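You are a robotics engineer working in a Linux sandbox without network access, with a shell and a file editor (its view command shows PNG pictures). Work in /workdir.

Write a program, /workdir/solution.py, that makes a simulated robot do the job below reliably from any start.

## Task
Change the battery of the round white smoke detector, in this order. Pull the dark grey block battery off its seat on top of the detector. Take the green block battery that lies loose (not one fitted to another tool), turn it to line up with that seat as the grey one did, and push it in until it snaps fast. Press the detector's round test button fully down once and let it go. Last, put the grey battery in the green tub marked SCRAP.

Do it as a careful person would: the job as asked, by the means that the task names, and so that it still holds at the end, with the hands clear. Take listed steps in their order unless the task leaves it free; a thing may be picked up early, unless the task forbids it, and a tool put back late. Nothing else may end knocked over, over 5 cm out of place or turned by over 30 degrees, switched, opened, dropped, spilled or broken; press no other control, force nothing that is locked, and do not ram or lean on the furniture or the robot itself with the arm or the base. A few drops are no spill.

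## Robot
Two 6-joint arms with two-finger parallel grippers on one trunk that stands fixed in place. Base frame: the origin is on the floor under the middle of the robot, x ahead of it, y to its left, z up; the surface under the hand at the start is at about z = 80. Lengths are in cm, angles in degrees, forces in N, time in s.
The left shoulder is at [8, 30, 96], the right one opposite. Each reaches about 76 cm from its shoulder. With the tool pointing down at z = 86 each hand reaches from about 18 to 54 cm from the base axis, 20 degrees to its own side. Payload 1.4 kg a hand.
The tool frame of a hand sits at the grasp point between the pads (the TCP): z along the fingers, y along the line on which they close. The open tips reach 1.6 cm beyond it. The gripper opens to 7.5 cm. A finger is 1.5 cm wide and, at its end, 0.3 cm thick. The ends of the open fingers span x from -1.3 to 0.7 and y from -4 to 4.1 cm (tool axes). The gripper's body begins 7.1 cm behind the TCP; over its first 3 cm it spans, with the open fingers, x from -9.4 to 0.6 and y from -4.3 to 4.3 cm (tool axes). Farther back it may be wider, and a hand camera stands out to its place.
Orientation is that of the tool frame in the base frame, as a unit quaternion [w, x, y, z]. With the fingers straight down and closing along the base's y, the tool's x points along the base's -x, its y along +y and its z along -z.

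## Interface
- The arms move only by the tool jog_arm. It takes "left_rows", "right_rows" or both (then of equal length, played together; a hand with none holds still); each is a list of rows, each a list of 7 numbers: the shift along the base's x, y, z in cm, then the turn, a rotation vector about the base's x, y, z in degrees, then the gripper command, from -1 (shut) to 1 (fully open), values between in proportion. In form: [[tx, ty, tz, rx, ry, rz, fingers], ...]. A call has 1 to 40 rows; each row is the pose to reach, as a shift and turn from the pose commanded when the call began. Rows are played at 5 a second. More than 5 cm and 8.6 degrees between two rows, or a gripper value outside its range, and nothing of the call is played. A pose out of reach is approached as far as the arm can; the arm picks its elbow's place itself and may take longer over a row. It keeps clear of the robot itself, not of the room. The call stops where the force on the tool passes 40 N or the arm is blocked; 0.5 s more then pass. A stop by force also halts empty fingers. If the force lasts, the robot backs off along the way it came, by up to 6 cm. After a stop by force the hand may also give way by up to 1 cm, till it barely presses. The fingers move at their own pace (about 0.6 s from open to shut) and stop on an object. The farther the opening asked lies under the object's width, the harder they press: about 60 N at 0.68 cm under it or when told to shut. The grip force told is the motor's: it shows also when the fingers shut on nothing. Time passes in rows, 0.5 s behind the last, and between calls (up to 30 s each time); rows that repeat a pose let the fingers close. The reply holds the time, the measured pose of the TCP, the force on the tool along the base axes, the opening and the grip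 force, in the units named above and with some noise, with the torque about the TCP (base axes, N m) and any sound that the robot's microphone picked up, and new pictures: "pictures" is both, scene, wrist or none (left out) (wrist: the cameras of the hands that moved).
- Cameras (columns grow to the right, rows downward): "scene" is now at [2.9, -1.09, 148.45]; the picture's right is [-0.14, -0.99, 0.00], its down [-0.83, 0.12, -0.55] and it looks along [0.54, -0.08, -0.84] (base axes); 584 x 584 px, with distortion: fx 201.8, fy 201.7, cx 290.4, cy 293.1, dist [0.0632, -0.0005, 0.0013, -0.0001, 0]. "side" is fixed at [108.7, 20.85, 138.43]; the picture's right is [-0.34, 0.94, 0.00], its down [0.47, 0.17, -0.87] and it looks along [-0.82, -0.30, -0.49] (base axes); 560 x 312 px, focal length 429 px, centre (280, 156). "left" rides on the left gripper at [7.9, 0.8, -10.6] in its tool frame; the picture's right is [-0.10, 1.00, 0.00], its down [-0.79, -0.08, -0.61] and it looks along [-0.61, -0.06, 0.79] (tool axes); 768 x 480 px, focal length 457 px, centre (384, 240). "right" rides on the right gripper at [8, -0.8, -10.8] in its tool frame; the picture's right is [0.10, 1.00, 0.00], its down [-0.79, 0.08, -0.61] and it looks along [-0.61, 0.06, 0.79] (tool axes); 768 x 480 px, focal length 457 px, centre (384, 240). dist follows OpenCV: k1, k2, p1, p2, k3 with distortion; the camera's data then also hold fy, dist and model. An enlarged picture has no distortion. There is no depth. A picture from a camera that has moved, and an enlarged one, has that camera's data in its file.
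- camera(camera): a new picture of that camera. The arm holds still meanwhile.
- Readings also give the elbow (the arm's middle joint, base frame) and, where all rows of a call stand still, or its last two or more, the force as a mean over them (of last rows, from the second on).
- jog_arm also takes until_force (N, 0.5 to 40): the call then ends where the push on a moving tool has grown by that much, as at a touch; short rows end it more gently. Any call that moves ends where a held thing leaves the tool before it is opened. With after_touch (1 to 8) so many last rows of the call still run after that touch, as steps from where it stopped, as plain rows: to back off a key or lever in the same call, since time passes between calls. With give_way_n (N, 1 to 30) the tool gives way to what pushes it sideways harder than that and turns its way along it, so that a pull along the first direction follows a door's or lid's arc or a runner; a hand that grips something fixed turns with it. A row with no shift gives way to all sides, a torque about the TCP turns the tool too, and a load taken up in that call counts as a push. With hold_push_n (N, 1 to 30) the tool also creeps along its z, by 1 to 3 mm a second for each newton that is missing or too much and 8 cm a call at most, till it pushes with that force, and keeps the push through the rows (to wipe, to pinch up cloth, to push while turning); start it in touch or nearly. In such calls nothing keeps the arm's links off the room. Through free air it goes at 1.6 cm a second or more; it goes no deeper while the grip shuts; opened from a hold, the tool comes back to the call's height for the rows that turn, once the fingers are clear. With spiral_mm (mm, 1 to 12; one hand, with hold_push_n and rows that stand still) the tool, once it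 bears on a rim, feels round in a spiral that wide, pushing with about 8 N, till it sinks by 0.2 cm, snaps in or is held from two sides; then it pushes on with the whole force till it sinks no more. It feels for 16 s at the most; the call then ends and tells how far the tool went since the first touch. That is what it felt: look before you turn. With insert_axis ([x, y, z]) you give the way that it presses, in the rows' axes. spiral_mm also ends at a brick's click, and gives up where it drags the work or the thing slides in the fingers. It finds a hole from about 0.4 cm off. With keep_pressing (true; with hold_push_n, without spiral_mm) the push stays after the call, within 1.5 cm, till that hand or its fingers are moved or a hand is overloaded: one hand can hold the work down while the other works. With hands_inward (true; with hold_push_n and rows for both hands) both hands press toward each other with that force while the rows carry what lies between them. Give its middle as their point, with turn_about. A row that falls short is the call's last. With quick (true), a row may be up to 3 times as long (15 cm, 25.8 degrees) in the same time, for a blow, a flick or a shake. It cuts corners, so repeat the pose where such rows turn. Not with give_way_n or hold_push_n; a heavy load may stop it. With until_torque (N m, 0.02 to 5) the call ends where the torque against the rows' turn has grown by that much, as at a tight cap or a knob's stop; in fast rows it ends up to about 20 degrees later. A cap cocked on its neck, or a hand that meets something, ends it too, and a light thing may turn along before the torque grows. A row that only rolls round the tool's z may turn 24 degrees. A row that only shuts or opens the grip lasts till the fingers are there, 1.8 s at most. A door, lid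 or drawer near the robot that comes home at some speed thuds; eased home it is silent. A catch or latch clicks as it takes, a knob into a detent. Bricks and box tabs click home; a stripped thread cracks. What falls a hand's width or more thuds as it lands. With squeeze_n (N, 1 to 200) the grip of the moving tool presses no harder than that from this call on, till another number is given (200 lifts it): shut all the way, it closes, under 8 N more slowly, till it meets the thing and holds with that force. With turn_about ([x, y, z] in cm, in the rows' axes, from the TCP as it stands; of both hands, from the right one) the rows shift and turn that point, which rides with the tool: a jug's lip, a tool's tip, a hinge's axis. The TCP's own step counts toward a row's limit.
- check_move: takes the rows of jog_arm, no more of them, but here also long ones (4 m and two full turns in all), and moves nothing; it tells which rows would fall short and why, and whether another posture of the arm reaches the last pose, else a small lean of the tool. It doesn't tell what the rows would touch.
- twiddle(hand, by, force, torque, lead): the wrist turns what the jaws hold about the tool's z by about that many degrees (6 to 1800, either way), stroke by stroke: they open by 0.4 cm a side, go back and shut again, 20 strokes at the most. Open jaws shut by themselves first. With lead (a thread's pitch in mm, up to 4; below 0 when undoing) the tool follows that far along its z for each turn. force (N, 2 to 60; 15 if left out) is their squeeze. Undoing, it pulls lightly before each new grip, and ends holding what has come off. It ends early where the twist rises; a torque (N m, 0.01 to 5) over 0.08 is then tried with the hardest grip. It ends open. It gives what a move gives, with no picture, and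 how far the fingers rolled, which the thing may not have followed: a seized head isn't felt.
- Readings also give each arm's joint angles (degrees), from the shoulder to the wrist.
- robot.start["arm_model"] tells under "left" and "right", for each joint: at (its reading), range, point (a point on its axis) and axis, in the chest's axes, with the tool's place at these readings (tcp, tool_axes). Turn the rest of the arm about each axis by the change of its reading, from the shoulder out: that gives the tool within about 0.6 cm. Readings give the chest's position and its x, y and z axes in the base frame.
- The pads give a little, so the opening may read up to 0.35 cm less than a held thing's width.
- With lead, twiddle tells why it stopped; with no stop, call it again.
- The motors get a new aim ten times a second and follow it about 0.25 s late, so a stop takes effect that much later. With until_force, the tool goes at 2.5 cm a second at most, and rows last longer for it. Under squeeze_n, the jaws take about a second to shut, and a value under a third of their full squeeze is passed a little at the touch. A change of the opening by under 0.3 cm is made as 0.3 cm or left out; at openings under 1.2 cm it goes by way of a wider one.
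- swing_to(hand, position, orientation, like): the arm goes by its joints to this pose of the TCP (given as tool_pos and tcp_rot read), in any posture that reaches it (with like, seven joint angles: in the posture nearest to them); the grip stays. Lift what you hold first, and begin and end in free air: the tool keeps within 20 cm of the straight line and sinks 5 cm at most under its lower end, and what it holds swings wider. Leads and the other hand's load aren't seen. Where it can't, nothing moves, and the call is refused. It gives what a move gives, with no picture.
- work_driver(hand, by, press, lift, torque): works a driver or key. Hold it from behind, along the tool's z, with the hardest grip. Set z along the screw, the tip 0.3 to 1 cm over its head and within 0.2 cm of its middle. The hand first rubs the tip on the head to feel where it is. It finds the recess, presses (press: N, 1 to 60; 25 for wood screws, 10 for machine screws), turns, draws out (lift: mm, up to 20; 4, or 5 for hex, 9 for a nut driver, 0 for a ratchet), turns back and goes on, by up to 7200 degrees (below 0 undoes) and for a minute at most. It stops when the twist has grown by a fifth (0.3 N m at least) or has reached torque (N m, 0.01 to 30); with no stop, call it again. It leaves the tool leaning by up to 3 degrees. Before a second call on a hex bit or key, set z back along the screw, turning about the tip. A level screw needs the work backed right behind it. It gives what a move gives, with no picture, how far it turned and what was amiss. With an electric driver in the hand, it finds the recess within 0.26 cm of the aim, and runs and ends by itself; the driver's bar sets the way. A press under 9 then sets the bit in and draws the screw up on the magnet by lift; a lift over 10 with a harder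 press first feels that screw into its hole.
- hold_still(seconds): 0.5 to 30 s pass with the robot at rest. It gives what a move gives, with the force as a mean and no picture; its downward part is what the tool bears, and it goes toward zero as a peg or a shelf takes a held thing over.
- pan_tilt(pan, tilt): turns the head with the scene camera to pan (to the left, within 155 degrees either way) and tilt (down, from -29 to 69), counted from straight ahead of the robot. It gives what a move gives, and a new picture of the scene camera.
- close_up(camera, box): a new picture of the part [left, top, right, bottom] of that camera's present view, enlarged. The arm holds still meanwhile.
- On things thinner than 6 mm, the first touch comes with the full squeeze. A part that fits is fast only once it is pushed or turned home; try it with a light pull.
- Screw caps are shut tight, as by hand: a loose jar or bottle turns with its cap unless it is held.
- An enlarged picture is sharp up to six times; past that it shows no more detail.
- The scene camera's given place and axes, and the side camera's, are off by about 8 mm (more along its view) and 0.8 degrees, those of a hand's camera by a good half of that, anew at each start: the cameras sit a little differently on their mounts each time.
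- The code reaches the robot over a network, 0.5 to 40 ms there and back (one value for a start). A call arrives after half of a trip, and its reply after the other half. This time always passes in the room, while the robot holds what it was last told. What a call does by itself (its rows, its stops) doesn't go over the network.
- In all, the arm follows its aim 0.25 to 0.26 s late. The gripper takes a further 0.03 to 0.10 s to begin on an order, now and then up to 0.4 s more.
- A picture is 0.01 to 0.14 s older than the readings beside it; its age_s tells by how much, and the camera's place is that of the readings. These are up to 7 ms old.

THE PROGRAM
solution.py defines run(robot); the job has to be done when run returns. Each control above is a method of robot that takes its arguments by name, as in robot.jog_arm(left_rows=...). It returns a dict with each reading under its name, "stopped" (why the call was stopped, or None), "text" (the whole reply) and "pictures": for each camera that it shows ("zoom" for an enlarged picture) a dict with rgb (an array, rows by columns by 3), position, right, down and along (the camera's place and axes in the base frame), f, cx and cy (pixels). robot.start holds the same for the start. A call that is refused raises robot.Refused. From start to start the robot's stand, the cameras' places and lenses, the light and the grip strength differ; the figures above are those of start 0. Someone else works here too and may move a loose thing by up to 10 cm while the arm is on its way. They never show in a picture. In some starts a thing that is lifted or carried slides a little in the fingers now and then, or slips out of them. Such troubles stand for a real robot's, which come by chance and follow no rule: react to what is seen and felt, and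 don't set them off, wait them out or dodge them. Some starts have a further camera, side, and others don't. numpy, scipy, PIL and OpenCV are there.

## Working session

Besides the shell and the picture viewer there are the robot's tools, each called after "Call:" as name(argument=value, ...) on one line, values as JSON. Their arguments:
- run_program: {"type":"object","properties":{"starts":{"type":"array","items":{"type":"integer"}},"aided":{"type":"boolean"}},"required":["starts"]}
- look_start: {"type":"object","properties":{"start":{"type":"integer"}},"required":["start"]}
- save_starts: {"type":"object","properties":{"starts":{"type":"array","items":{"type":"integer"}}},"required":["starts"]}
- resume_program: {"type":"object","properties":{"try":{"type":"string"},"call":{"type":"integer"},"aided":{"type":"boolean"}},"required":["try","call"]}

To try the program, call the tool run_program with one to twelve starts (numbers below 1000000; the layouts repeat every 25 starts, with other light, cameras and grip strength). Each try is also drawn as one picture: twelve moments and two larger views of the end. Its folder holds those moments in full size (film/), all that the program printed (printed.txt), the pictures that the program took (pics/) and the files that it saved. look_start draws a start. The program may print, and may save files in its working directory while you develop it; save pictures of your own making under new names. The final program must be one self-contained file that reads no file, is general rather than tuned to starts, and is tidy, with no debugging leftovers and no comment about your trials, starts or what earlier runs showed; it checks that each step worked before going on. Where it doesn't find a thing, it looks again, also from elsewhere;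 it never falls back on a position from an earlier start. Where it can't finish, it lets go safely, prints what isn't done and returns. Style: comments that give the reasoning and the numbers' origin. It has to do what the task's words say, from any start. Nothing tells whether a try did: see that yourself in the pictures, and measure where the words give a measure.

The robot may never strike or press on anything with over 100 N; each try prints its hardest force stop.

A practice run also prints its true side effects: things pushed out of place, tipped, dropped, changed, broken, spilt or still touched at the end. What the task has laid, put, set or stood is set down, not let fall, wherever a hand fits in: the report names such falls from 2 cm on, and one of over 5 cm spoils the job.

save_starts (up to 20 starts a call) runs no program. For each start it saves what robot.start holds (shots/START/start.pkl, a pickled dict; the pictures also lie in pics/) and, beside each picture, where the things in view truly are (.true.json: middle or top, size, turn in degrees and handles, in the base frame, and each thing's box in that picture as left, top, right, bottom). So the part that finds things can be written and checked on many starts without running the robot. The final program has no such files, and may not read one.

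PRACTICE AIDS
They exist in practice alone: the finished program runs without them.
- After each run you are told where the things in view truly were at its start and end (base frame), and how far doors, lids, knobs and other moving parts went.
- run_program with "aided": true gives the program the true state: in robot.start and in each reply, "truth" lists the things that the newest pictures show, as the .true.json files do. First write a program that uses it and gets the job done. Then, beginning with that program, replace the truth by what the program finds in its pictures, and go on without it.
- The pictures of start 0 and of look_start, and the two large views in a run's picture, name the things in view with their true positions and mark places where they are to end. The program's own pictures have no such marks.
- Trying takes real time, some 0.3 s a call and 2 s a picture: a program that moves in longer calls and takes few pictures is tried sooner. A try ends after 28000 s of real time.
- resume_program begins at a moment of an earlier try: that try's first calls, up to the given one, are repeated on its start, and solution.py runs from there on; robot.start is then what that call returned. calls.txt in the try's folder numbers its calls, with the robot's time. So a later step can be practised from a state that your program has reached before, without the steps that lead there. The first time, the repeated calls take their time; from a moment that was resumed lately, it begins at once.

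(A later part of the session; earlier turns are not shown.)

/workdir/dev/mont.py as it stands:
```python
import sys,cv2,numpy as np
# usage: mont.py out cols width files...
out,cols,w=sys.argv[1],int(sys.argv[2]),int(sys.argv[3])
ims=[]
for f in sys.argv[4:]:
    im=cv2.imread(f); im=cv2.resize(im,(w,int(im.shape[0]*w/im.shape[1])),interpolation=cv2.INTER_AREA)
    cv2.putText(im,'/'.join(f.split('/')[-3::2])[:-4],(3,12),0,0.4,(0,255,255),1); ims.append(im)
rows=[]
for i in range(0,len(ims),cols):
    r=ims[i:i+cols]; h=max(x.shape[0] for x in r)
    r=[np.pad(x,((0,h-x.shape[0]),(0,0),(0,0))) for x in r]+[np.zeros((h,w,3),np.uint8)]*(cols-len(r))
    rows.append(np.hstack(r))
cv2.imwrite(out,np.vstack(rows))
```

```bash
cd /workdir; head -9 runs/022_start7/log.txt | cut -c1-200; python3 dev/mont.py view/a.jpg 3 500 runs/022_start7/o00{1,2,4,9}.jpg runs/022_start7/o01{0,4}.jpg; for s in 0 3 8 9 10 11 12; do echo == $s; grep -e above -e '>> set' -e MISS -e heard -e STOP runs/022_start$s/log.txt | cut -c1-150; done
```

```text
[0 t0]   mount left 0.99 [-0.07 -0.38 -0.06] [0.8 0.1 1.1]
[0 t0]   mount right 0.97 [-0.34 -0.24 -0.24] [ 0.8 -0.9  0.7]
[0 t0] let_go []
[2 t2] survey ['the smoke detector', 'the scrap tub', 'the grey battery', 'the green battery']
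[9 t9]   above smoke detector 0.90 [49.79  5.66 80.  ] [0.  0.  0.8] | true [50.0, 5.0, 81.5] y0.0 t0 o001
[10 t9]   above scrap tub 0.82 [ 52.17 -21.79  83.5 ] [0.  0.  0.6] | true [52.0, -23.0, 83.5] y-90.0 t0 o002
[11 t9]   above grey battery 0.88 [49.79  7.63 83.85] [ 0.   0.  -0.2] | true [50.0, 7.0, 83.9] y0.0 t0 o003
[12 t9]   above green battery 0.80 [48.88 18.53 81.3 ] [90.   2.4  2.4] | true [50.0, 18.0, 80.8] y0.0 t0 o004
[12 t9] pull_old []
== 0
[9 t10]   above smoke detector 0.90 [48.37  9.72 80.  ] [ 0.   0.  -0.1] | true [50.0, 10.0, 81.5] y0.0 t0 o001
[10 t10]   above scrap tub 0.71 [ 50.77 -18.64  83.5 ] [ 0.  0. -0.] | true [52.0, -18.0, 83.5] y-90.0 t0 o002
[11 t10]   above grey battery 1.00 [48.47 11.77 83.85] [ 0.   0.  -0.2] | true [50.0, 12.0, 83.9] y0.0 t0 o003
[12 t10]   above green battery 1.00 [48.31 22.72 80.85] [0.  0.  0.7] | true [50.0, 23.0, 80.8] y0.0 t0 o004
[32 t39] heard: pop
[57 t72]   MISS [-0.15 -0.01  1.02  0.32 -1.67 -0.2 ]
[61 t75]   MISS [-0.03 -0.17  0.58 -0.2  -0.14 -0.24]
[69 t82]   MISS [ 0.14 -0.02  0.17  0.22  0.11 -0.85]
[70 t86] heard: snap
[82 t101] heard: click
== 3
[9 t9]   above smoke detector 0.87 [50.34  5.37 80.  ] [ 0.   0.  -0.6] | true [50.0, 5.0, 81.5] y0.0 t0 o001
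[10 t9]   above scrap tub 0.83 [ 52.06 -22.6   83.5 ] [ 0.   0.  -1.1] | true [52.0, -23.0, 83.5] y-90.0 t0 o002
[11 t9]   above grey battery 0.98 [50.43  7.38 83.85] [ 0.   0.  -0.5] | true [50.0, 7.0, 83.9] y0.0 t0 o003
[12 t9]   above green battery 1.00 [50.5  18.37 80.85] [ 0.   0.  -0.4] | true [50.0, 18.0, 80.8] y0.0 t0 o004
[37 t44] heard: pop
[67 t81]   MISS [-0.56  0.24  0.8  -0.7  -0.82 -1.71]
[74 t86]   MISS [-0.   -0.08  0.51 -0.29  0.57 -0.07]
[79 t90]   MISS [ 0.77 -0.03 -0.2  -0.05 -1.26  0.5 ]
[84 t94]   MISS [-0.12 -0.18  0.61 -0.29  0.04 -0.21]
[88 t97]   MISS [ 0.03 -0.13  0.34 -0.25 -0.15  0.01]
[94 t106]   MISS [-0.06 -0.02  0.43 -0.1  -1.75  0.01]
[103 t114]   MISS [ 0.15  0.03  0.09  0.18 -0.05 -1.05]
[108 t118]   MISS [ 0.09 -0.04  0.43  0.04  0.23 -0.49]
[117 t126]   MISS [ 0.03 -0.04  0.25 -0.04  0.14  0.2 ]
[118 t129] heard: snap
[131 t146] heard: click
== 8
[9 t9]   above smoke detector 0.88 [50.33  8.64 80.  ] [ 0.   0.  -0.8] | true [50.0, 10.0, 81.5] y0.0 t0 o001
[10 t9]   above scrap tub 0.84 [ 51.98 -19.21  83.5 ] [ 0.   0.  -1.1] | true [52.0, -18.0, 83.5] y-90.0 t0 o002
[11 t9]   above grey battery 1.00 [50.41 10.64 83.85] [ 0.   0.  -0.6] | true [50.0, 12.0, 83.9] y0.0 t0 o003
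[12 t9]   above green battery 1.00 [50.52 21.56 80.85] [ 0.  0. -0.] | true [50.0, 23.0, 80.8] y0.0 t0 o004
[34 t41] heard: pop
[61 t76]   MISS [-0.65 -0.07  1.46 -0.71  0.14 -0.47]
[64 t78]   MISS [-0.25 -0.06  0.76  0.42  1.14  0.65]
[73 t86]   MISS [-0.19  0.07  0.25  0.21  0.68  0.4 ]
[78 t90]   MISS [-0.13  0.04  0.48  0.25  0.28  0.01]
[82 t93]   MISS [-0.22  0.09  0.39 -0.12  0.1   0.83]
[87 t97]   MISS [-0.27  0.08  0.45  0.07  0.46  1.06]
[94 t103]   MISS [-0.14  0.04  0.26 -0.08 -0.85  2.03]
[100 t108]   MISS [-0.05  0.04  0.54  0.04  0.69  0.02]
[106 t113]   MISS [ 0.06  0.11  0.35  0.07 -0.5   0.22]
[107 t116] heard: snap
[118 t132] heard: click
== 9
[9 t9]   above smoke detector 0.90 [49.13 -2.06 80.  ] [ 0.   0.  -0.4] | true [50.0, 0.0, 81.5] y0.0 t0 o001
[10 t9]   above scrap tub 0.84 [ 51.33 -29.74  83.5 ] [ 0.   0.  -0.6] | true [52.0, -28.0, 83.5] y-90.0 t0 o002
[11 t9]   above grey battery 1.00 [49.19 -0.01 83.85] [ 0.   0.  -0.9] | true [50.0, 2.0, 83.9] y0.0 t0 o003
[12 t9]   above green battery 1.00 [49.05 10.67 80.85] [0.  0.  0.3] | true [50.0, 13.0, 80.8] y0.0 t0 o004
[42 t48] heard: pop
[69 t82]   MISS [-0.3   0.14  1.59 -0.51 -0.18 -0.8 ]
[77 t89]   MISS [ 0.09 -0.08  0.36  0.15  0.48 -0.02]
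[86 t97]   MISS [ 0.03 -0.02  0.08 -0.02 -0.31 -1.35]
[87 t100] heard: snap
[95 t111] heard: click
[99 t116] heard: click
[99 t116] >> setback: the left arm does not reach that far
[105 t123]   above smoke detector 0.88 [49.   -1.86 80.  ] [0.  0.  0.4] | true [49.9, 0.2, 81.5] y1.0 t0 o018
[106 t123]   above scrap tub 0.81 [ 51.31 -29.74  83.5 ] [ 0.   0.  -0.7] | true [52.0, -28.0, 83.5] y-90.0 t0 o019
[107 t123]   above grey battery 0.93 [ 44.24 -10.85  80.85] [  0.    0.  -16.8] | true [45.0, -8.9, 80.8] y-16.0 t0 o020
[108 t123]   above green battery 0.99 [49.05  0.2  83.85] [ 0.   0.  -0.7] | true [49.8, 2.2, 83.9] y0.0 t0 o021
== 10
[9 t9]   above smoke detector 0.88 [45.45  5.59 80.  ] [0.  0.  0.2] | true [45.0, 5.0, 81.5] y0.0 t0 o001
[10 t9]   above scrap tub 0.59 [ 47.84 -23.17  83.5 ] [0. 0. 0.] | true [47.0, -23.0, 83.5] y-90.0 t0 o002
[11 t9]   above scrap tub 0.61 [ 47.85 -23.17  83.5 ] [ 0.  0. -0.] | true [47.0, -23.0, 83.5] y-90.0 t0 o003
[12 t9]   above grey battery 0.91 [45.46  7.67 83.85] [0.  0.  0.5] | true [45.0, 7.0, 83.9] y0.0 t0 o004
[13 t9]   above green battery 1.00 [45.37 18.84 80.85] [0.  0.  0.2] | true [45.0, 18.0, 80.8] y0.0 t0 o005
[34 t40] heard: pop
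[40 t52] STOPPED stopped in row 4 (left hand): the held thing left the tool; the commanded pose is now the measured one
[40 t52] >> setback: the grey battery slipped out of the left hand
[46 t59]   above smoke detector 0.78 [45.44  5.58 80.  ] [0.  0.  0.2] | true [45.0, 5.0, 81.5] y0.0 t0 o010
[47 t59]   above scrap tub 0.61 [ 47.84 -23.16  83.5 ] [0.  0.  0.1] | true [47.0, -23.0, 83.5] y-90.0 t0 o011
[48 t59]   above grey battery 0.57 [48.62  4.4  83.85] [  0.    0.  -89.6] | true [47.0, 2.8, 84.5] y1.0 t17 o012
[49 t59]   above grey battery 0.85 [47.62  3.41 83.85] [0.  0.  0.5] | true [47.0, 2.8, 84.5] y1.0 t17 o013
[50 t59]   above green battery 1.00 [45.38 18.85 80.85] [0.  0.  0.2] | true [45.0, 18.0, 80.8] y0.0 t0 o014
[52 t65] >> setback: the grey battery is not where it was
[57 t70]   above smoke detector 0.90 [45.42  5.64 80.  ] [0.  0.  0.4] | true [45.0, 5.0, 81.5] y0.0 t0 o016
[58 t70]   above scrap tub 0.61 [ 47.84 -23.16  83.5 ] [0. 0. 0.] | true [47.0, -23.0, 83.5] y-90.0 t0 o017
[59 t70]   above grey battery 0.56 [46.01  5.98 83.85] [  0.   0. -24.] | true [46.1, 6.6, 83.8] y-24.0 t0 o018
[60 t70]   above grey battery 1.00 [46.58  7.26 83.85] [  0.    0.  -24.1] | true [46.1, 6.6, 83.8] y-24.0 t0 o019
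[61 t70]   above green battery 1.00 [45.38 18.85 80.85] [0.  0.  0.2] | true [45.0, 18.0, 80.8] y0.0 t0 o020
[90 t105]   MISS [-0.07  0.91  1.39  0.14 -1.11 -1.34]
[95 t109]   MISS [-0.13 -0.14  0.47 -0.11  0.13 -0.34]
[99 t112]   MISS [-0.15  0.15  0.08  0.26  0.1   0.4 ]
[103 t115]   MISS [ 0.08 -0.04  0.54 -0.1  -0.2  -0.35]
[110 t121]   MISS [ 0.13 -0.02  0.07  0.04  0.28 -0.67]
[111 t124] heard: snap
[124 t140] heard: click
== 11
[9 t10]   above smoke detector 0.90 [48.78  4.42 80.  ] [ 0.   0.  -0.2] | true [50.0, 5.0, 81.5] y0.0 t0 o001
[10 t10]   above scrap tub 0.75 [ 50.73 -23.43  83.5 ] [ 0.   0.  -0.4] | true [52.0, -23.0, 83.5] y-90.0 t0 o002
[11 t10]   above grey battery 1.00 [48.89  6.45 83.85] [ 0.   0.  -0.3] | true [50.0, 7.0, 83.9] y0.0 t0 o003
[12 t10]   above green battery 1.00 [48.8  17.34 80.85] [ 0.   0.  -0.2] | true [50.0, 18.0, 80.8] y0.0 t0 o004
[36 t44] heard: pop
[63 t79]   MISS [ 0.21 -0.23  1.97 -1.29 -1.34  1.35]
[67 t82]   MISS [-0.05 -0.07  0.59 -0.05  0.12  0.01]
[74 t88]   MISS [ 0.18  0.01  0.29  0.07 -0.05 -0.91]
[79 t92]   MISS [ 0.07  0.05  0.35  0.19  0.19 -0.44]
[83 t95]   MISS [ 0.07 -0.02  0.08  0.2  -0.16  0.46]
[84 t98] heard: snap
[95 t113] heard: click
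== 12
[9 t9]   above smoke detector 0.90 [48.21  9.62 80.  ] [0.  0.  0.2] | true [50.0, 10.0, 81.5] y0.0 t0 o001
[10 t9]   above scrap tub 0.75 [ 50.36 -18.3   83.5 ] [ 0.   0.  -0.1] | true [52.0, -18.0, 83.5] y-90.0 t0 o002
[11 t9]   above grey battery 1.00 [48.32 11.64 83.85] [0.  0.  0.2] | true [50.0, 12.0, 83.9] y0.0 t0 o003
[12 t9]   above green battery 1.00 [48.13 22.57 80.85] [0.  0.  0.5] | true [50.0, 23.0, 80.8] y0.0 t0 o004
[38 t44] heard: pop
[65 t78]   MISS [-0.03  0.28  1.41 -0.66 -1.06 -1.1 ]
[68 t80]   MISS [ 0.03  0.08  0.5   0.16 -0.19 -0.05]
[76 t86]   MISS [ 0.12 -0.01  0.25  0.25  0.18 -0.9 ]
[77 t89] heard: snap
[88 t104] heard: click
```

View /workdir/view/a.jpg

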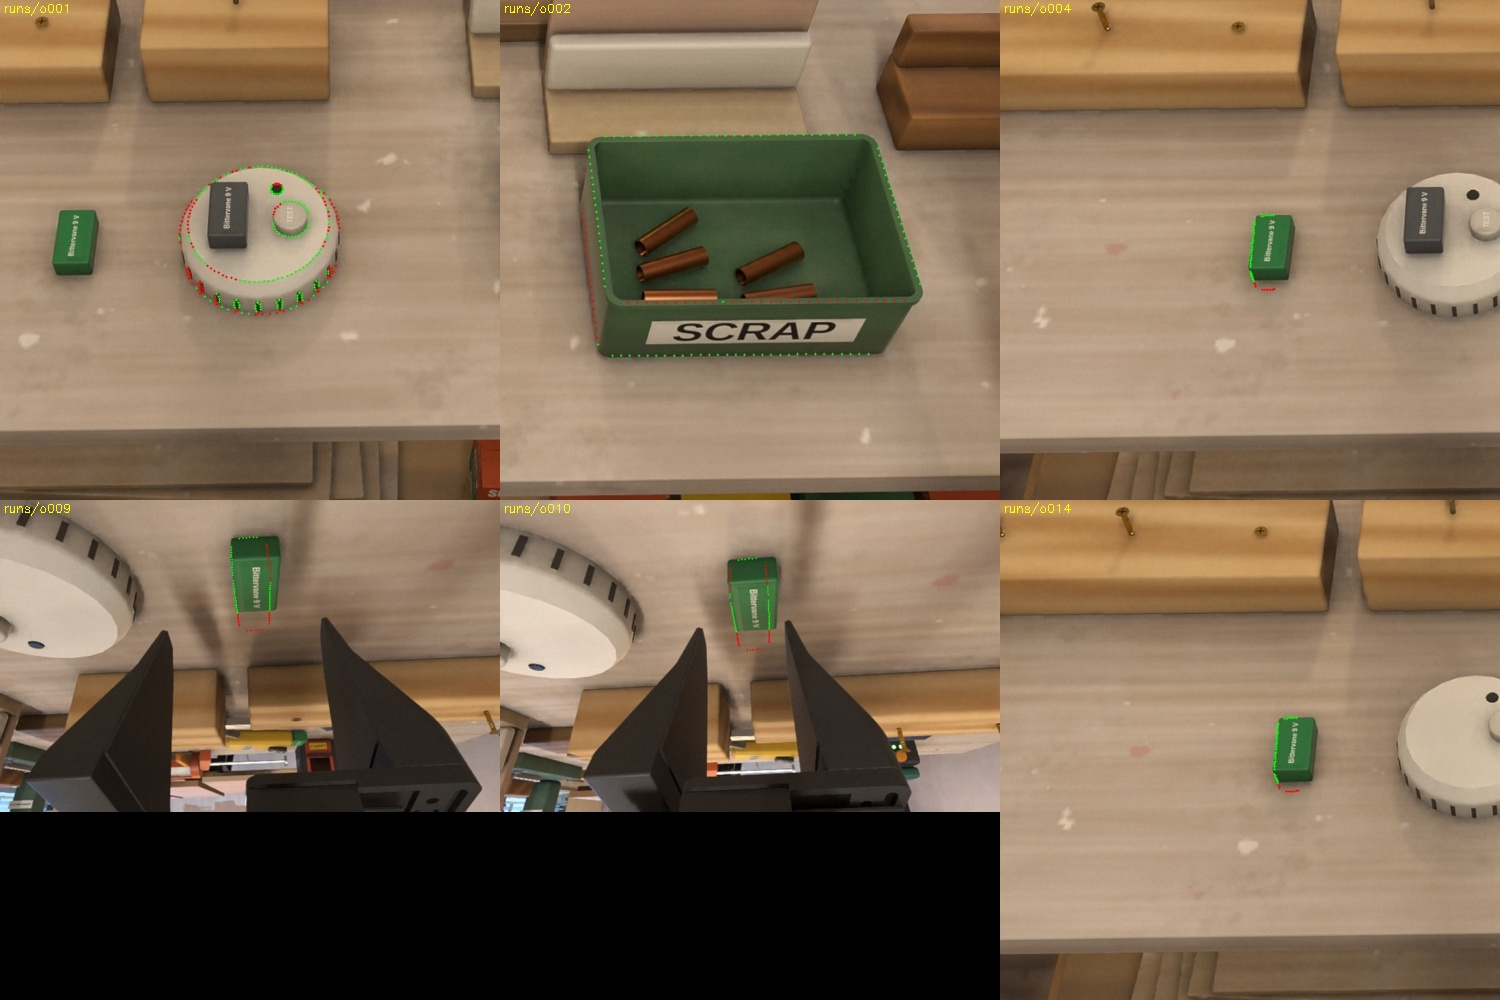

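```bash
cd /workdir; sed -n '/press_button/,/survey/p' runs/022_start9/log.txt | cut -c1-200; echo; sed -n '/carry.*83.95/,/done: snap/p' runs/022_start8/log.txt | grep -v align | cut -c1-190;  echo; sed -n '/carry.*83.95/,/done: snap/p' runs/022_start3/log.txt | grep -v align | cut -c1-190 | head -24
```

```text
[91 t107] press_button []
[93 t108]   locate smoke detector 0.84/0.63 [48.94 -1.72 80.19] [ 0.  -0.4  1.6] d [-0.   0.2  0.2  0.  -0.4 -0.3] | true [49.9, 0.2, 81.5] y1.0 t0 o017
[93 t108]     align left [-1.34 -2.36 -0.14] [-1.9 -1.6 -1.2]
[94 t110]    settle l [0.2] [48.76 -4.07 86.73] err [-0.06 -0.14 -0.32  0.29  0.35  0.18] F [-3.1, 1.6, 2.2] w 0.0
[95 t111] heard: click
[97 t113]    settle l [0.1] [48.87 -3.91 85.88] err [ 0.05  0.02 -0.07 -0.15 -0.13  0.08] F [0.8, 0.1, 1.7] w 0.0
[99 t116] heard: click
[99 t116]    push l [10.0] [48.56 -3.98 85.1 ] err [-0.18  0.04 -0.36  0.35  0.48 -0.04] F [3.4, -2.8, 9.5] w 0.0
[99 t116] >> setback: the left arm does not reach that far
[99 t116] let_go []
[101 t118] survey ['the smoke detector', 'the scrap tub', 'the grey battery', 'the green battery']
[108 t123] press_button []
[108 t123] >> done: press the test button
[108 t123] scrap_old []
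[108 t123] pick ['right', 'the grey battery', 22, False]
[111 t128]   mount right 0.95 [-0.47  0.43  0.07] [-0.8 -0.7 -0.9]
[111 t128]   locate grey battery 1.00/1.00 [ 43.92 -10.99  81.01] [ -0.4   0.7 -16.1] d [-0.3 -0.1  0.2 -0.3  0.7  0.7] | true [45.0, -8.9, 80.8] y-16.0 t0 o022
[112 t129]    settle r [0.2, 1.5] [ 43.53 -10.93  84.43] err [-0.04 -0.05 -0.02 -0.15 -0.17 -0.31] F [0.5, -0.5, 2.2] w 3.99
[113 t129]   locate grey battery 0.95/1.00 [ 43.98 -10.85  80.96] [ -0.1   0.8 -15.9] d [ 0.1  0.1 -0.1  0.   0.8  0.2] | true [45.0, -8.9, 80.8] y-16.0 t0 o023
[116 t133]    settle r [0.12] [ 43.51 -10.74  82.04] err [-0.12  0.   -0.15  0.41  0.47  0.24] F [-1.8, -0.5, -1.9] w 3.99
[117 t134]    fingers r [0.0] [ 43.59 -10.64  82.07] err  F [-0.8, 0.5, 0.8] w 2.51
[117 t134] carry ['right', '[ 52.31 -29.76  81.15] [-0.  -0.  -0.7]', np.float64(87.7)]
[120 t139]   locate scrap tub 0.86/0.38 [ 51.2  -30.95  83.76] [-0.   0.  -1.6] d [-0.1 -1.2  0.3 -0.   0.  -1. ] | true [52.0, -28.0, 83.5] y-90.0 t0 o024
[121 t140]    settle r [0.3, 2] [ 53.97 -31.27  90.8 ] err [-0.05  0.08 -0.19 -0.06  0.47 -0.1 ] F [-8.9, -0.2, -2.1] w 2.51
[123 t143]    settle r [0.15] [ 53.92 -31.38  84.63] err [-0.1  -0.03 -0.06 -0.14  0.22  0.35] F [-3.2, -0.4, 0.1] w 2.51
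[131 t149]    touch_down r [1.5] [ 54.27 -31.21  82.25] err [ 0.25  0.14 -0.24 -0.03 -0.48  0.25] F [1.2, 0.2, 3.5] w 2.51
[131 t149] release ['right']
[133 t151]    fingers r [4.0] [ 54.3  -31.21  82.33] err  F [0.6, 0.5, 1.1] w 4.01
[136 t154]   locate scrap tub 1.00/0.42 [ 50.95 -31.2   83.81] [-0.   0.   0.2] d [-0.3 -0.3  0.1 -0.   0.   1.9] | true [52.0, -28.0, 83.5] y-90.0 t0 o025
[136 t154] >> done: put the grey battery in the tub
[137 t157] END real 440 {'jog_arm': 374, 'njog_arm': 109, 'pan_tilt': 4, 'npan_tilt': 1, 'close_up': 33, 'nclose_up': 16, 'camera': 19, 'ncamera': 11}

[57 t73] carry ['left', '[50.35 10.89 83.95] [ 0.   0.  -1.7]', 83.4]
[60 t76]   locate green battery 0.76/1.00 [50.01 10.77 85.52] [ 0.5  2.  -1.1] d [-0.1 -0.1  0.1  0.4  1.8  0.7] | true [49.5, 12.0, 85.5] y0.0 t1 o011
[61 t76]   locate smoke detector 0.84/0.67 [50.46  8.95 80.05] [ 1.2  1.8 -0.6] d [0.2 0.1 0.  1.2 1.8 1.1] | true [50.2, 10.0, 81.5] y0.0 t0 o012
[61 t76]   MISS [-0.65 -0.07  1.46 -0.71  0.14 -0.47]
[62 t78]    settle l [0.1, 0.5] [50.05 11.08 85.63] err [-0.02 -0.02  0.05 -0.1   0.03 -0.07] F [-3.1, 0.4, 0.0] w 2.51
[63 t78]   locate green battery 0.87/1.00 [50.28 11.   84.71] [0.4 1.1 0.2] d [-0.2  0.1  0.1  0.5  1.1  0.9] | true [50.0, 11.9, 84.7] y0.0 t1 o013
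[64 t78]   locate smoke detector 0.85/0.68 [50.52  9.07 80.  ] [ 0.  -0.  -0.5] d [ 0.1  0.1  0.   0.  -0.   0.2] | true [50.2, 10.0, 81.5] y0.0 t0 o014
[64 t78]   MISS [-0.25 -0.06  0.76  0.42  1.14  0.65]
[70 t85]    settle l [0.07, 0.5] [50.16 11.22 85.34] err [-0.13  0.07  0.02  0.32  0.06  0.07] F [-1.5, 1.9, 0.5] w 2.51
[72 t86]   locate green battery 0.85/1.00 [50.4  11.13 84.17] [ 0.1  0.7 -0.5] d [-0.1  0.   0.1 -0.1  0.6 -0.1] | true [50.3, 12.0, 84.1] y0.0 t1 o015
[73 t86]   locate smoke detector 0.89/0.72 [50.55  9.05 79.98] [-0.1  0.  -0.9] d [ 0.  -0.  -0.  -0.1  0.  -0.4] | true [50.3, 10.0, 81.5] y-1.0 t0 o016
[73 t86]   MISS [-0.19  0.07  0.25  0.21  0.68  0.4 ]
[76 t90]    settle l [0.1, 0.5] [50.39 11.17 85.29] err [-0.03  0.08 -0.08  0.12  0.08 -0.19] F [0.5, -0.6, -1.5] w 2.51
[77 t90]   locate green battery 0.85/1.00 [50.54 11.1  84.47] [ 0.2  0.2 -1.1] d [-0.  -0.   0.   0.   0.1 -0. ] | true [50.4, 12.0, 84.3] y-1.0 t1 o017
[78 t90]   locate smoke detector 0.87/0.68 [50.65  9.06 80.05] [-0.1 -0.1 -1.1] d [ 0.1  0.   0.  -0.1 -0.1 -0.2] | true [50.3, 10.0, 81.5] y-1.0 t0 o018
[78 t90]   MISS [-0.13  0.04  0.48  0.25  0.28  0.01]
[79 t92]    settle l [0.07, 0.5] [50.52 11.16 85.19] err [-0.02  0.04 -0.03 -0.12 -0.06  0.04] F [4.6, -2.5, -2.1] w 2.51
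[81 t93]   locate green battery 0.85/1.00 [50.58 11.03 84.27] [-0.1  0.2 -1.1] d [-0.   0.   0.  -0.1  0.3 -0. ] | true [50.5, 11.9, 84.2] y-1.0 t1 o019
[82 t93]   locate smoke detector 0.91/0.71 [50.73  8.95 79.93] [ 0.   0.1 -2. ] d [ 0.1 -0.1 -0.1  0.   0.1 -0.9] | true [50.4, 9.9, 81.5] y-2.0 t0 o020
[82 t93]   MISS [-0.22  0.09  0.39 -0.12  0.1   0.83]
[85 t97]    settle l [0.1, 0.5] [50.62 10.96 85.19] err [-0.06 -0.02 -0.18 -0.09  0.18 -0.12] F [1.8, -0.9, 0.0] w 2.51
[86 t97]   locate green battery 0.85/1.00 [50.7  10.94 84.41] [ 0.   0.4 -2. ] d [-0.   0.   0.   0.1  0.2  0.1] | true [50.6, 11.8, 84.2] y-2.0 t1 o021
[87 t97]   locate smoke detector 0.87/0.70 [50.87  8.86 80.01] [-0.  -0.1 -3. ] d [ 0.1 -0.1  0.  -0.  -0.1 -1.1] | true [50.5, 9.8, 81.5] y-3.0 t0 o022
[87 t97]   MISS [-0.27  0.08  0.45  0.07  0.46  1.06]
[91 t101]    settle l [0.07, 0.5] [50.88 10.9  85.1 ] err [-0.    0.02 -0.08  0.14  0.05 -0.1 ] F [-5.0, 2.8, 0.1] w 2.51
[93 t103]   locate green battery 0.81/1.00 [51.21 10.73 84.17] [-0.1 -0.8 -2.7] d [ 0.1 -0.1 -0.1  0.1 -0.7  0.2] | true [51.0, 11.6, 84.1] y-3.0 t2 o023
[94 t103]   locate smoke detector 0.90/0.72 [51.18  8.7  79.96] [-0.   0.  -4.8] d [ 0.3 -0.2 -0.  -0.   0.  -1.7] | true [50.8, 9.7, 81.5] y-5.0 t0 o024
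[94 t103]   MISS [-0.14  0.04  0.26 -0.08 -0.85  2.03]
[98 t108]    settle l [0.1, 0.5] [51.17 10.74 85.33] err [ 0.01 -0.04 -0.08  0.02 -0.01  0.11] F [0.9, -1.1, -0.1] w 2.51
[99 t108]   locate green battery 0.76/1.00 [51.28 10.72 84.53] [-0.   0.6 -4.7] d [-0.1  0.1  0.1 -0.   0.6 -0.1] | true [51.2, 11.6, 84.3] y-4.0 t1 o025
[100 t108]   locate smoke detector 0.89/0.66 [51.18  8.68 80.05] [-0.1 -0.1 -4.7] d [-0.  -0.   0.1 -0.1 -0.1  0. ] | true [50.8, 9.7, 81.5] y-5.0 t0 o026
[100 t108]   MISS [-0.05  0.04  0.54  0.04  0.69  0.02]
[103 t111]    settle l [0.07, 0.5] [51.17 10.7  85.08] err [-0.05  0.   -0.12 -0.09 -0.14 -0.09] F [5.1, -2.0, -0.1] w 2.51
[105 t113]   locate green battery 0.76/1.00 [51.37 10.74 84.25] [ 0.1 -0.5 -4.6] d [-0.  -0.  -0.   0.1 -0.1  0.1] | true [51.3, 11.7, 84.1] y-4.0 t2 o027
[106 t113]   locate smoke detector 0.89/0.68 [51.14  8.64 79.95] [-0.   0.  -4.8] d [-0.  -0.  -0.1 -0.   0.  -0.1] | true [50.8, 9.7, 81.5] y-5.0 t0 o028
[106 t113]   MISS [ 0.06  0.11  0.35  0.07 -0.5   0.22]
[107 t116] heard: snap
[107 t116]    push l [23.0] [50.7  11.   84.66] err [-0.56  0.23 -0.46  0.44  1.62 -0.01] F [-2.1, 1.0, 19.8] w 2.51
[108 t119]    push l [1] [51.   10.81 84.93] err [-0.26  0.04 -0.19  0.03  0.69  0.01] F [-1.6, 0.6, 0.8] w 2.51
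[108 t119] release ['left']
[110 t122]    fingers l [4.0] [50.98 10.78 84.93] err  F [0.4, -1.0, 1.3] w 4.0
[111 t123] >> done: snap in the green battery

[63 t78] carry ['left', '[50.29  7.36 83.95] [ 0.   0.  -1.7]', 83.4]
[66 t81]   locate green battery 0.69/1.00 [49.61  7.34 84.79] [-0.7 -0.7 -2.1] d [-0.8  0.  -0.9 -0.5 -0.3 -0.1] | true [50.0, 7.1, 84.3] y0.0 t5 o011
[67 t81]   locate smoke detector 0.93/0.63 [50.15  5.1  80.03] [-0.   0.1 -0.4] d [-0.1 -0.3  0.  -0.   0.1  1.3] | true [50.0, 4.8, 81.5] y1.0 t0 o012
[67 t81]   MISS [-0.56  0.24  0.8  -0.7  -0.82 -1.71]
[72 t86]    settle l [0.1, 0.5] [50.53  7.11 86.64] err [ 0.06 -0.04  0.03 -0.18 -0.3  -0.08] F [5.3, -2.6, 1.8] w 2.47
[73 t86]   locate green battery 0.69/1.00 [50.22  7.04 84.57] [-0.3  0.4 -0.5] d [-0.  -0.  -0.  -0.1  0.7 -0.1] | true [50.5, 6.8, 84.0] y1.0 t4 o013
[74 t86]   locate smoke detector 0.86/0.61 [50.22  5.12 80.1 ] [ 0.  -0.2 -0.5] d [ 0.1  0.   0.1  0.  -0.2 -0.1] | true [50.0, 4.8, 81.5] y1.0 t0 o014
[74 t86]   MISS [-0.   -0.08  0.51 -0.29  0.57 -0.07]
[76 t88]    settle l [0.07, 0.5] [50.56  7.19 86.51] err [ 0.02 -0.    0.04 -0.26 -0.16  0.17] F [4.4, -1.4, 2.6] w 2.47
[78 t90]   locate green battery 0.98/1.00 [50.97  7.11 83.69] [-0.1 -1.2 -0. ] d [ 0.6  0.1 -0.5  0.1 -0.5  0.4] | true [50.6, 6.8, 83.9] y1.0 t0 o015
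[79 t90]   locate smoke detector 0.88/0.61 [50.18  5.14 79.94] [-0.1  0.1 -0.5] d [-0.   0.  -0.1 -0.1  0.1 -0. ] | true [50.0, 4.8, 81.5] y1.0 t0 o016
[79 t90]   MISS [ 0.77 -0.03 -0.2  -0.05 -1.26  0.5 ]
[82 t94]    settle l [0.1, 0.5] [49.88  7.06 87.26] err [-0.02 -0.09  0.09 -0.43 -0.03 -0.15] F [3.0, -1.4, -1.4] w 2.47
[83 t94]   locate green battery 0.97/1.00 [50.17  7.05 84.68] [-0.3  0.  -0.5] d [-0.   0.   0.   0.1  0.1  0.1] | true [49.8, 6.7, 84.6] y1.0 t1 o017
[84 t94]   locate smoke detector 0.88/0.62 [50.28  5.23 80.12] [-0.1 -0.  -0.3] d [ 0.1  0.1  0.1 -0.1 -0.   0.2] | true [50.0, 4.8, 81.5] y1.0 t0 o018
[84 t94]   MISS [-0.12 -0.18  0.61 -0.29  0.04 -0.21]
[85 t96]    settle l [0.07, 0.5] [49.98  7.16 87.02] err [-0.02 -0.06  0.04  0.01  0.13  0.08] F [-3.5, 2.6, -0.7] w 2.47
[87 t97]   locate green battery 0.97/1.00 [50.34  7.17 84.18] [-0.2 -0.1 -0.2] d [ 0.  -0.  -0.  -0.  -0.1 -0.1] | true [49.9, 6.7, 84.4] y1.0 t1 o019
[88 t97]   locate smoke detector 0.86/0.62 [50.3   5.31 79.88] [ 0.1  0.  -0.2] d [ 0.   0.1 -0.1  0.1  0.   0.1] | true [50.0, 4.8, 81.5] y1.0 t0 o020
[88 t97]   MISS [ 0.03 -0.13  0.34 -0.25 -0.15  0.01]
[89 t101]    push l [21.0] [49.22  7.43 85.83] err [-0.82  0.22 -1.08  0.7   2.36 -0.45] F [-0.5, -0.7, 16.7] w 2.47
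[90 t104]    push l [1] [49.49  7.37 86.36] err [-0.55  0.16 -0.55  0.45  1.19 -0.14] F [-2.8, 3.0, -0.6] w 2.47
[92 t106]    settle l [0.1, 0.5] [49.92  7.31 87.04] err [-0.1  -0.02 -0.13  0.11  0.42  0.1 ] F [1.8, -0.6, -0.7] w 2.47
[93 t106]   locate green battery 0.95/1.00 [50.23  7.32 84.44] [-0.1 -1.9 -0.2] d [ 0.   0.   0.  -0.2 -2.3 -0. ] | true [49.8, 6.8, 84.5] y1.0 t1 o021
```

```bash
cd /workdir; python3 dev/mont.py view/a.jpg 2 768 runs/022_start8/o019.jpg runs/022_start8/o020.jpg runs/022_start3/o011.jpg runs/022_start3/o017.jpg runs/022_start10/o022.jpg runs/022_start12/o013.jpg; ls runs/022_start8/pics | tr '\n' ' '; cat runs/022_start8/pics/*082*json | head -c 1500
```

```text
000_left.json 000_left.png 000_right.json 000_right.png 000_scene.json 000_scene.png 000_side.json 000_side.png 008_scene.json 008_scene.png 009_zoom.json 009_zoom.png 010_zoom.json 010_zoom.png 011_zoom.json 011_zoom.png 012_zoom.json 012_zoom.png 013_zoom.json 013_zoom.png 017_right.json 017_right.png 021_right.json 021_right.png 030_left.json 030_left.png 035_left.json 035_left.png 064_left.json 064_left.png 066_left.json 066_left.png 072_zoom.json 072_zoom.png 073_zoom.json 073_zoom.png 075_zoom.json 075_zoom.png 076_zoom.json 076_zoom.png 086_zoom.json 086_zoom.png 087_zoom.json 087_zoom.png 092_zoom.json 092_zoom.png 093_zoom.json 093_zoom.png 096_zoom.json 096_zoom.png 097_zoom.json 097_zoom.png 102_zoom.json 102_zoom.png 103_zoom.json 103_zoom.png 110_zoom.json 110_zoom.png 111_zoom.json 111_zoom.png 117_zoom.json 117_zoom.png 118_zoom.json 118_zoom.png 124_zoom.json 124_zoom.png 125_zoom.json 125_zoom.png 133_left.json 133_left.png 147_right.json 147_right.png 150_right.json 150_right.png 161_right.json 161_right.png 176_right.json 176_right.png cat: 'runs/022_start8/pics/*082*json':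 No such file or directory
```

View /workdir/view/a.jpg

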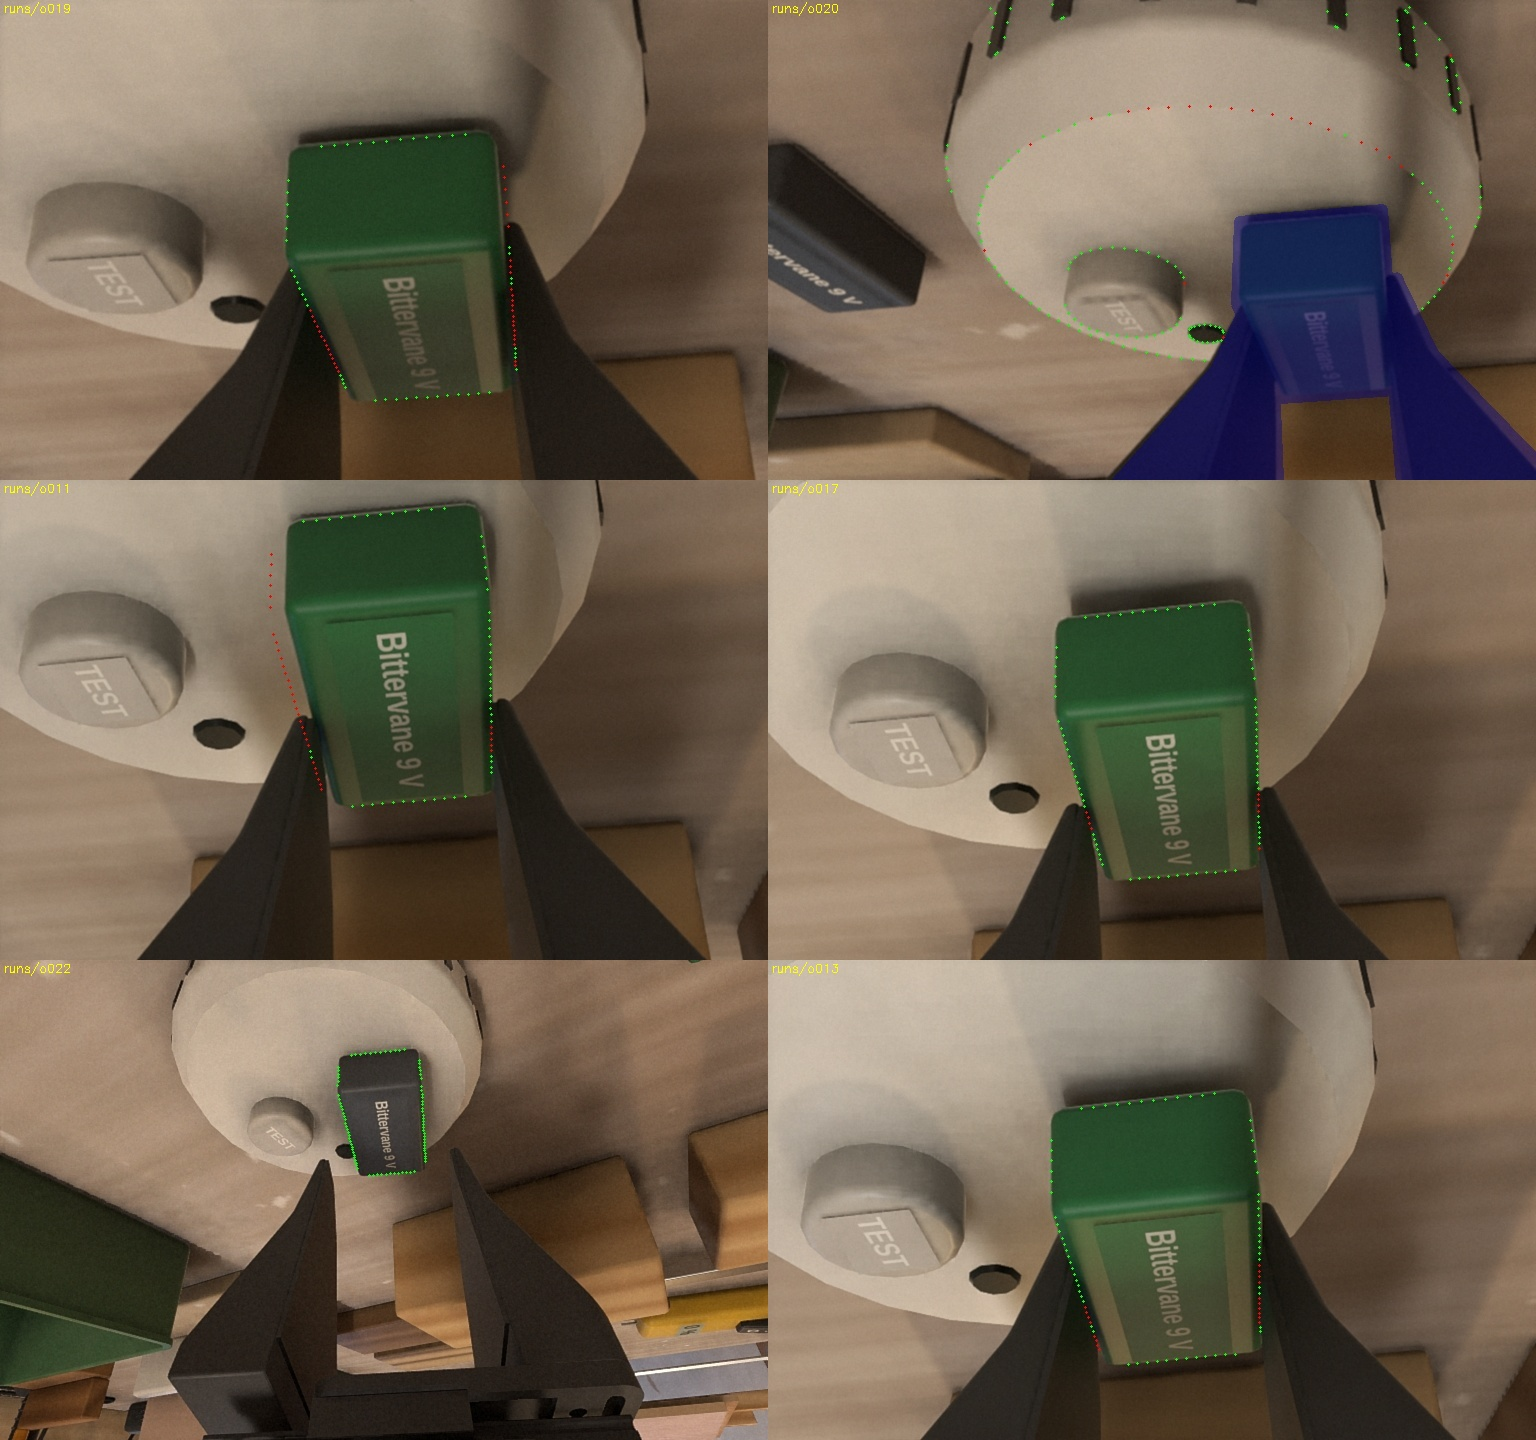

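```bash
cd /workdir; sed -n '/heard: pop/,/done: pull/p' runs/022_start10/log.txt | grep -v align | cut -c1-190; python3 dev/mont.py view/a.jpg 3 512 runs/022_start10/o01{2,3,5,8,9}.jpg runs/022_start10/o003.jpg
```

```text
[34 t40] heard: pop
[34 t40]    push l [np.int64(-4)] [45.43  6.52 85.85] err [ 0.43 -0.33  0.62 -0.81 -1.28 -0.02] F [1.0, 1.1, -1.4] w 2.52
[36 t44]    push r [0] [41.86  3.69 84.52] err [-0.09 -0.01  0.12  0.24 -0.07  0.13] F [0.9, -0.6, 1.4] w 0.0
[39 t51] move_old_aside []
[39 t51] carry ['left', '[46.31 -5.09 80.85] [-0.  -0.   0.7]', np.float64(83.9)]
[40 t52] STOPPED stopped in row 4 (left hand): the held thing left the tool; the commanded pose is now the measured one
[40 t52] >> setback: the grey battery slipped out of the left hand
[40 t52] let_go []
[42 t54] survey ['the smoke detector', 'the scrap tub', 'the grey battery', 'the green battery']
[46 t59]   above smoke detector 0.78 [45.44  5.58 80.  ] [0.  0.  0.2] | true [45.0, 5.0, 81.5] y0.0 t0 o010
[47 t59]   above scrap tub 0.61 [ 47.84 -23.16  83.5 ] [0.  0.  0.1] | true [47.0, -23.0, 83.5] y-90.0 t0 o011
[48 t59]   above grey battery 0.57 [48.62  4.4  83.85] [  0.    0.  -89.6] | true [47.0, 2.8, 84.5] y1.0 t17 o012
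[49 t59]   above grey battery 0.85 [47.62  3.41 83.85] [0.  0.  0.5] | true [47.0, 2.8, 84.5] y1.0 t17 o013
[50 t59]   above green battery 1.00 [45.38 18.85 80.85] [0.  0.  0.2] | true [45.0, 18.0, 80.8] y0.0 t0 o014
[50 t59] move_old_aside []
[50 t59] pick ['left', 'the grey battery', 20, False]
[52 t65]   mount left 0.96 [-0.58  0.23  0.37] [-0.5 -0.7 -0.8]
[52 t65]   locate grey battery 0.35/0.98 [46.99  5.57 83.26] [-0.1 -0.   3.4] d [-0.6  2.2 -0.6 -0.1 -0.   2.9] | true [46.1, 6.6, 83.8] y-24.0 t0 o015
[52 t65] >> setback: the grey battery is not where it was
[52 t65] let_go []
[54 t67] survey ['the smoke detector', 'the scrap tub', 'the grey battery', 'the green battery']
[57 t70]   above smoke detector 0.90 [45.42  5.64 80.  ] [0.  0.  0.4] | true [45.0, 5.0, 81.5] y0.0 t0 o016
[58 t70]   above scrap tub 0.61 [ 47.84 -23.16  83.5 ] [0. 0. 0.] | true [47.0, -23.0, 83.5] y-90.0 t0 o017
[59 t70]   above grey battery 0.56 [46.01  5.98 83.85] [  0.   0. -24.] | true [46.1, 6.6, 83.8] y-24.0 t0 o018
[60 t70]   above grey battery 1.00 [46.58  7.26 83.85] [  0.    0.  -24.1] | true [46.1, 6.6, 83.8] y-24.0 t0 o019
[61 t70]   above green battery 1.00 [45.38 18.85 80.85] [0.  0.  0.2] | true [45.0, 18.0, 80.8] y0.0 t0 o020
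[61 t70] move_old_aside []
[61 t70] pick ['left', 'the grey battery', 20, False]
[63 t75]   mount left 0.96 [-0.58  0.23  0.37] [-0.5 -0.7 -0.8]
[63 t75]   locate grey battery 0.95/1.00 [46.43  6.24 83.86] [ -1.5  -1.6 -23. ] d [-0.2 -1.   0.  -1.8 -1.2  1.1] | true [46.1, 6.6, 83.8] y-24.0 t0 o021
[64 t76]    settle l [0.2, 1.5] [46.16  6.43 87.48] err [ 0.04  0.05  0.2  -0.23 -0.14 -0.07] F [0.5, 0.3, 1.7] w 4.0
[65 t76]   locate grey battery 1.00/1.00 [46.33  6.31 83.94] [ -0.2  -0.7 -23.1] d [-0.1  0.1  0.1 -0.3 -0.7 -0.1] | true [46.1, 6.6, 83.8] y-24.0 t0 o022
[66 t78]    settle l [0.12] [45.97  6.44 85.13] err [-0.05 -0.   -0.04  0.38 -0.03  0.06] F [-0.2, 0.4, 0.8] w 4.0
[67 t79]    fingers l [0.0] [45.93  6.43 85.04] err  F [-0.6, 0.7, 1.9] w 2.52
[67 t79] carry ['left', '[46.42 -4.36 80.85] [ -0.    0.  -23.1]', np.float64(83.9)]
[72 t86]    settle l [0.15] [46.13 -4.23 82.56] err [ 0.07 -0.01 -0.18  0.06  0.11 -0.24] F [-1.8, 2.8, -0.9] w 2.52
[75 t89]    touch_down l [0.0] [46.16 -4.28 82.2 ] err [ 0.1  -0.06  0.16 -0.13 -0.2  -0.15] F [4.5, -3.6, 2.6] w 2.52
[75 t89] release ['left']
[77 t91]    fingers l [4.0] [46.18 -4.26 82.2 ] err  F [1.1, -1.7, 0.9] w 4.0
[78 t93] >> done: pull off the grey battery
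```

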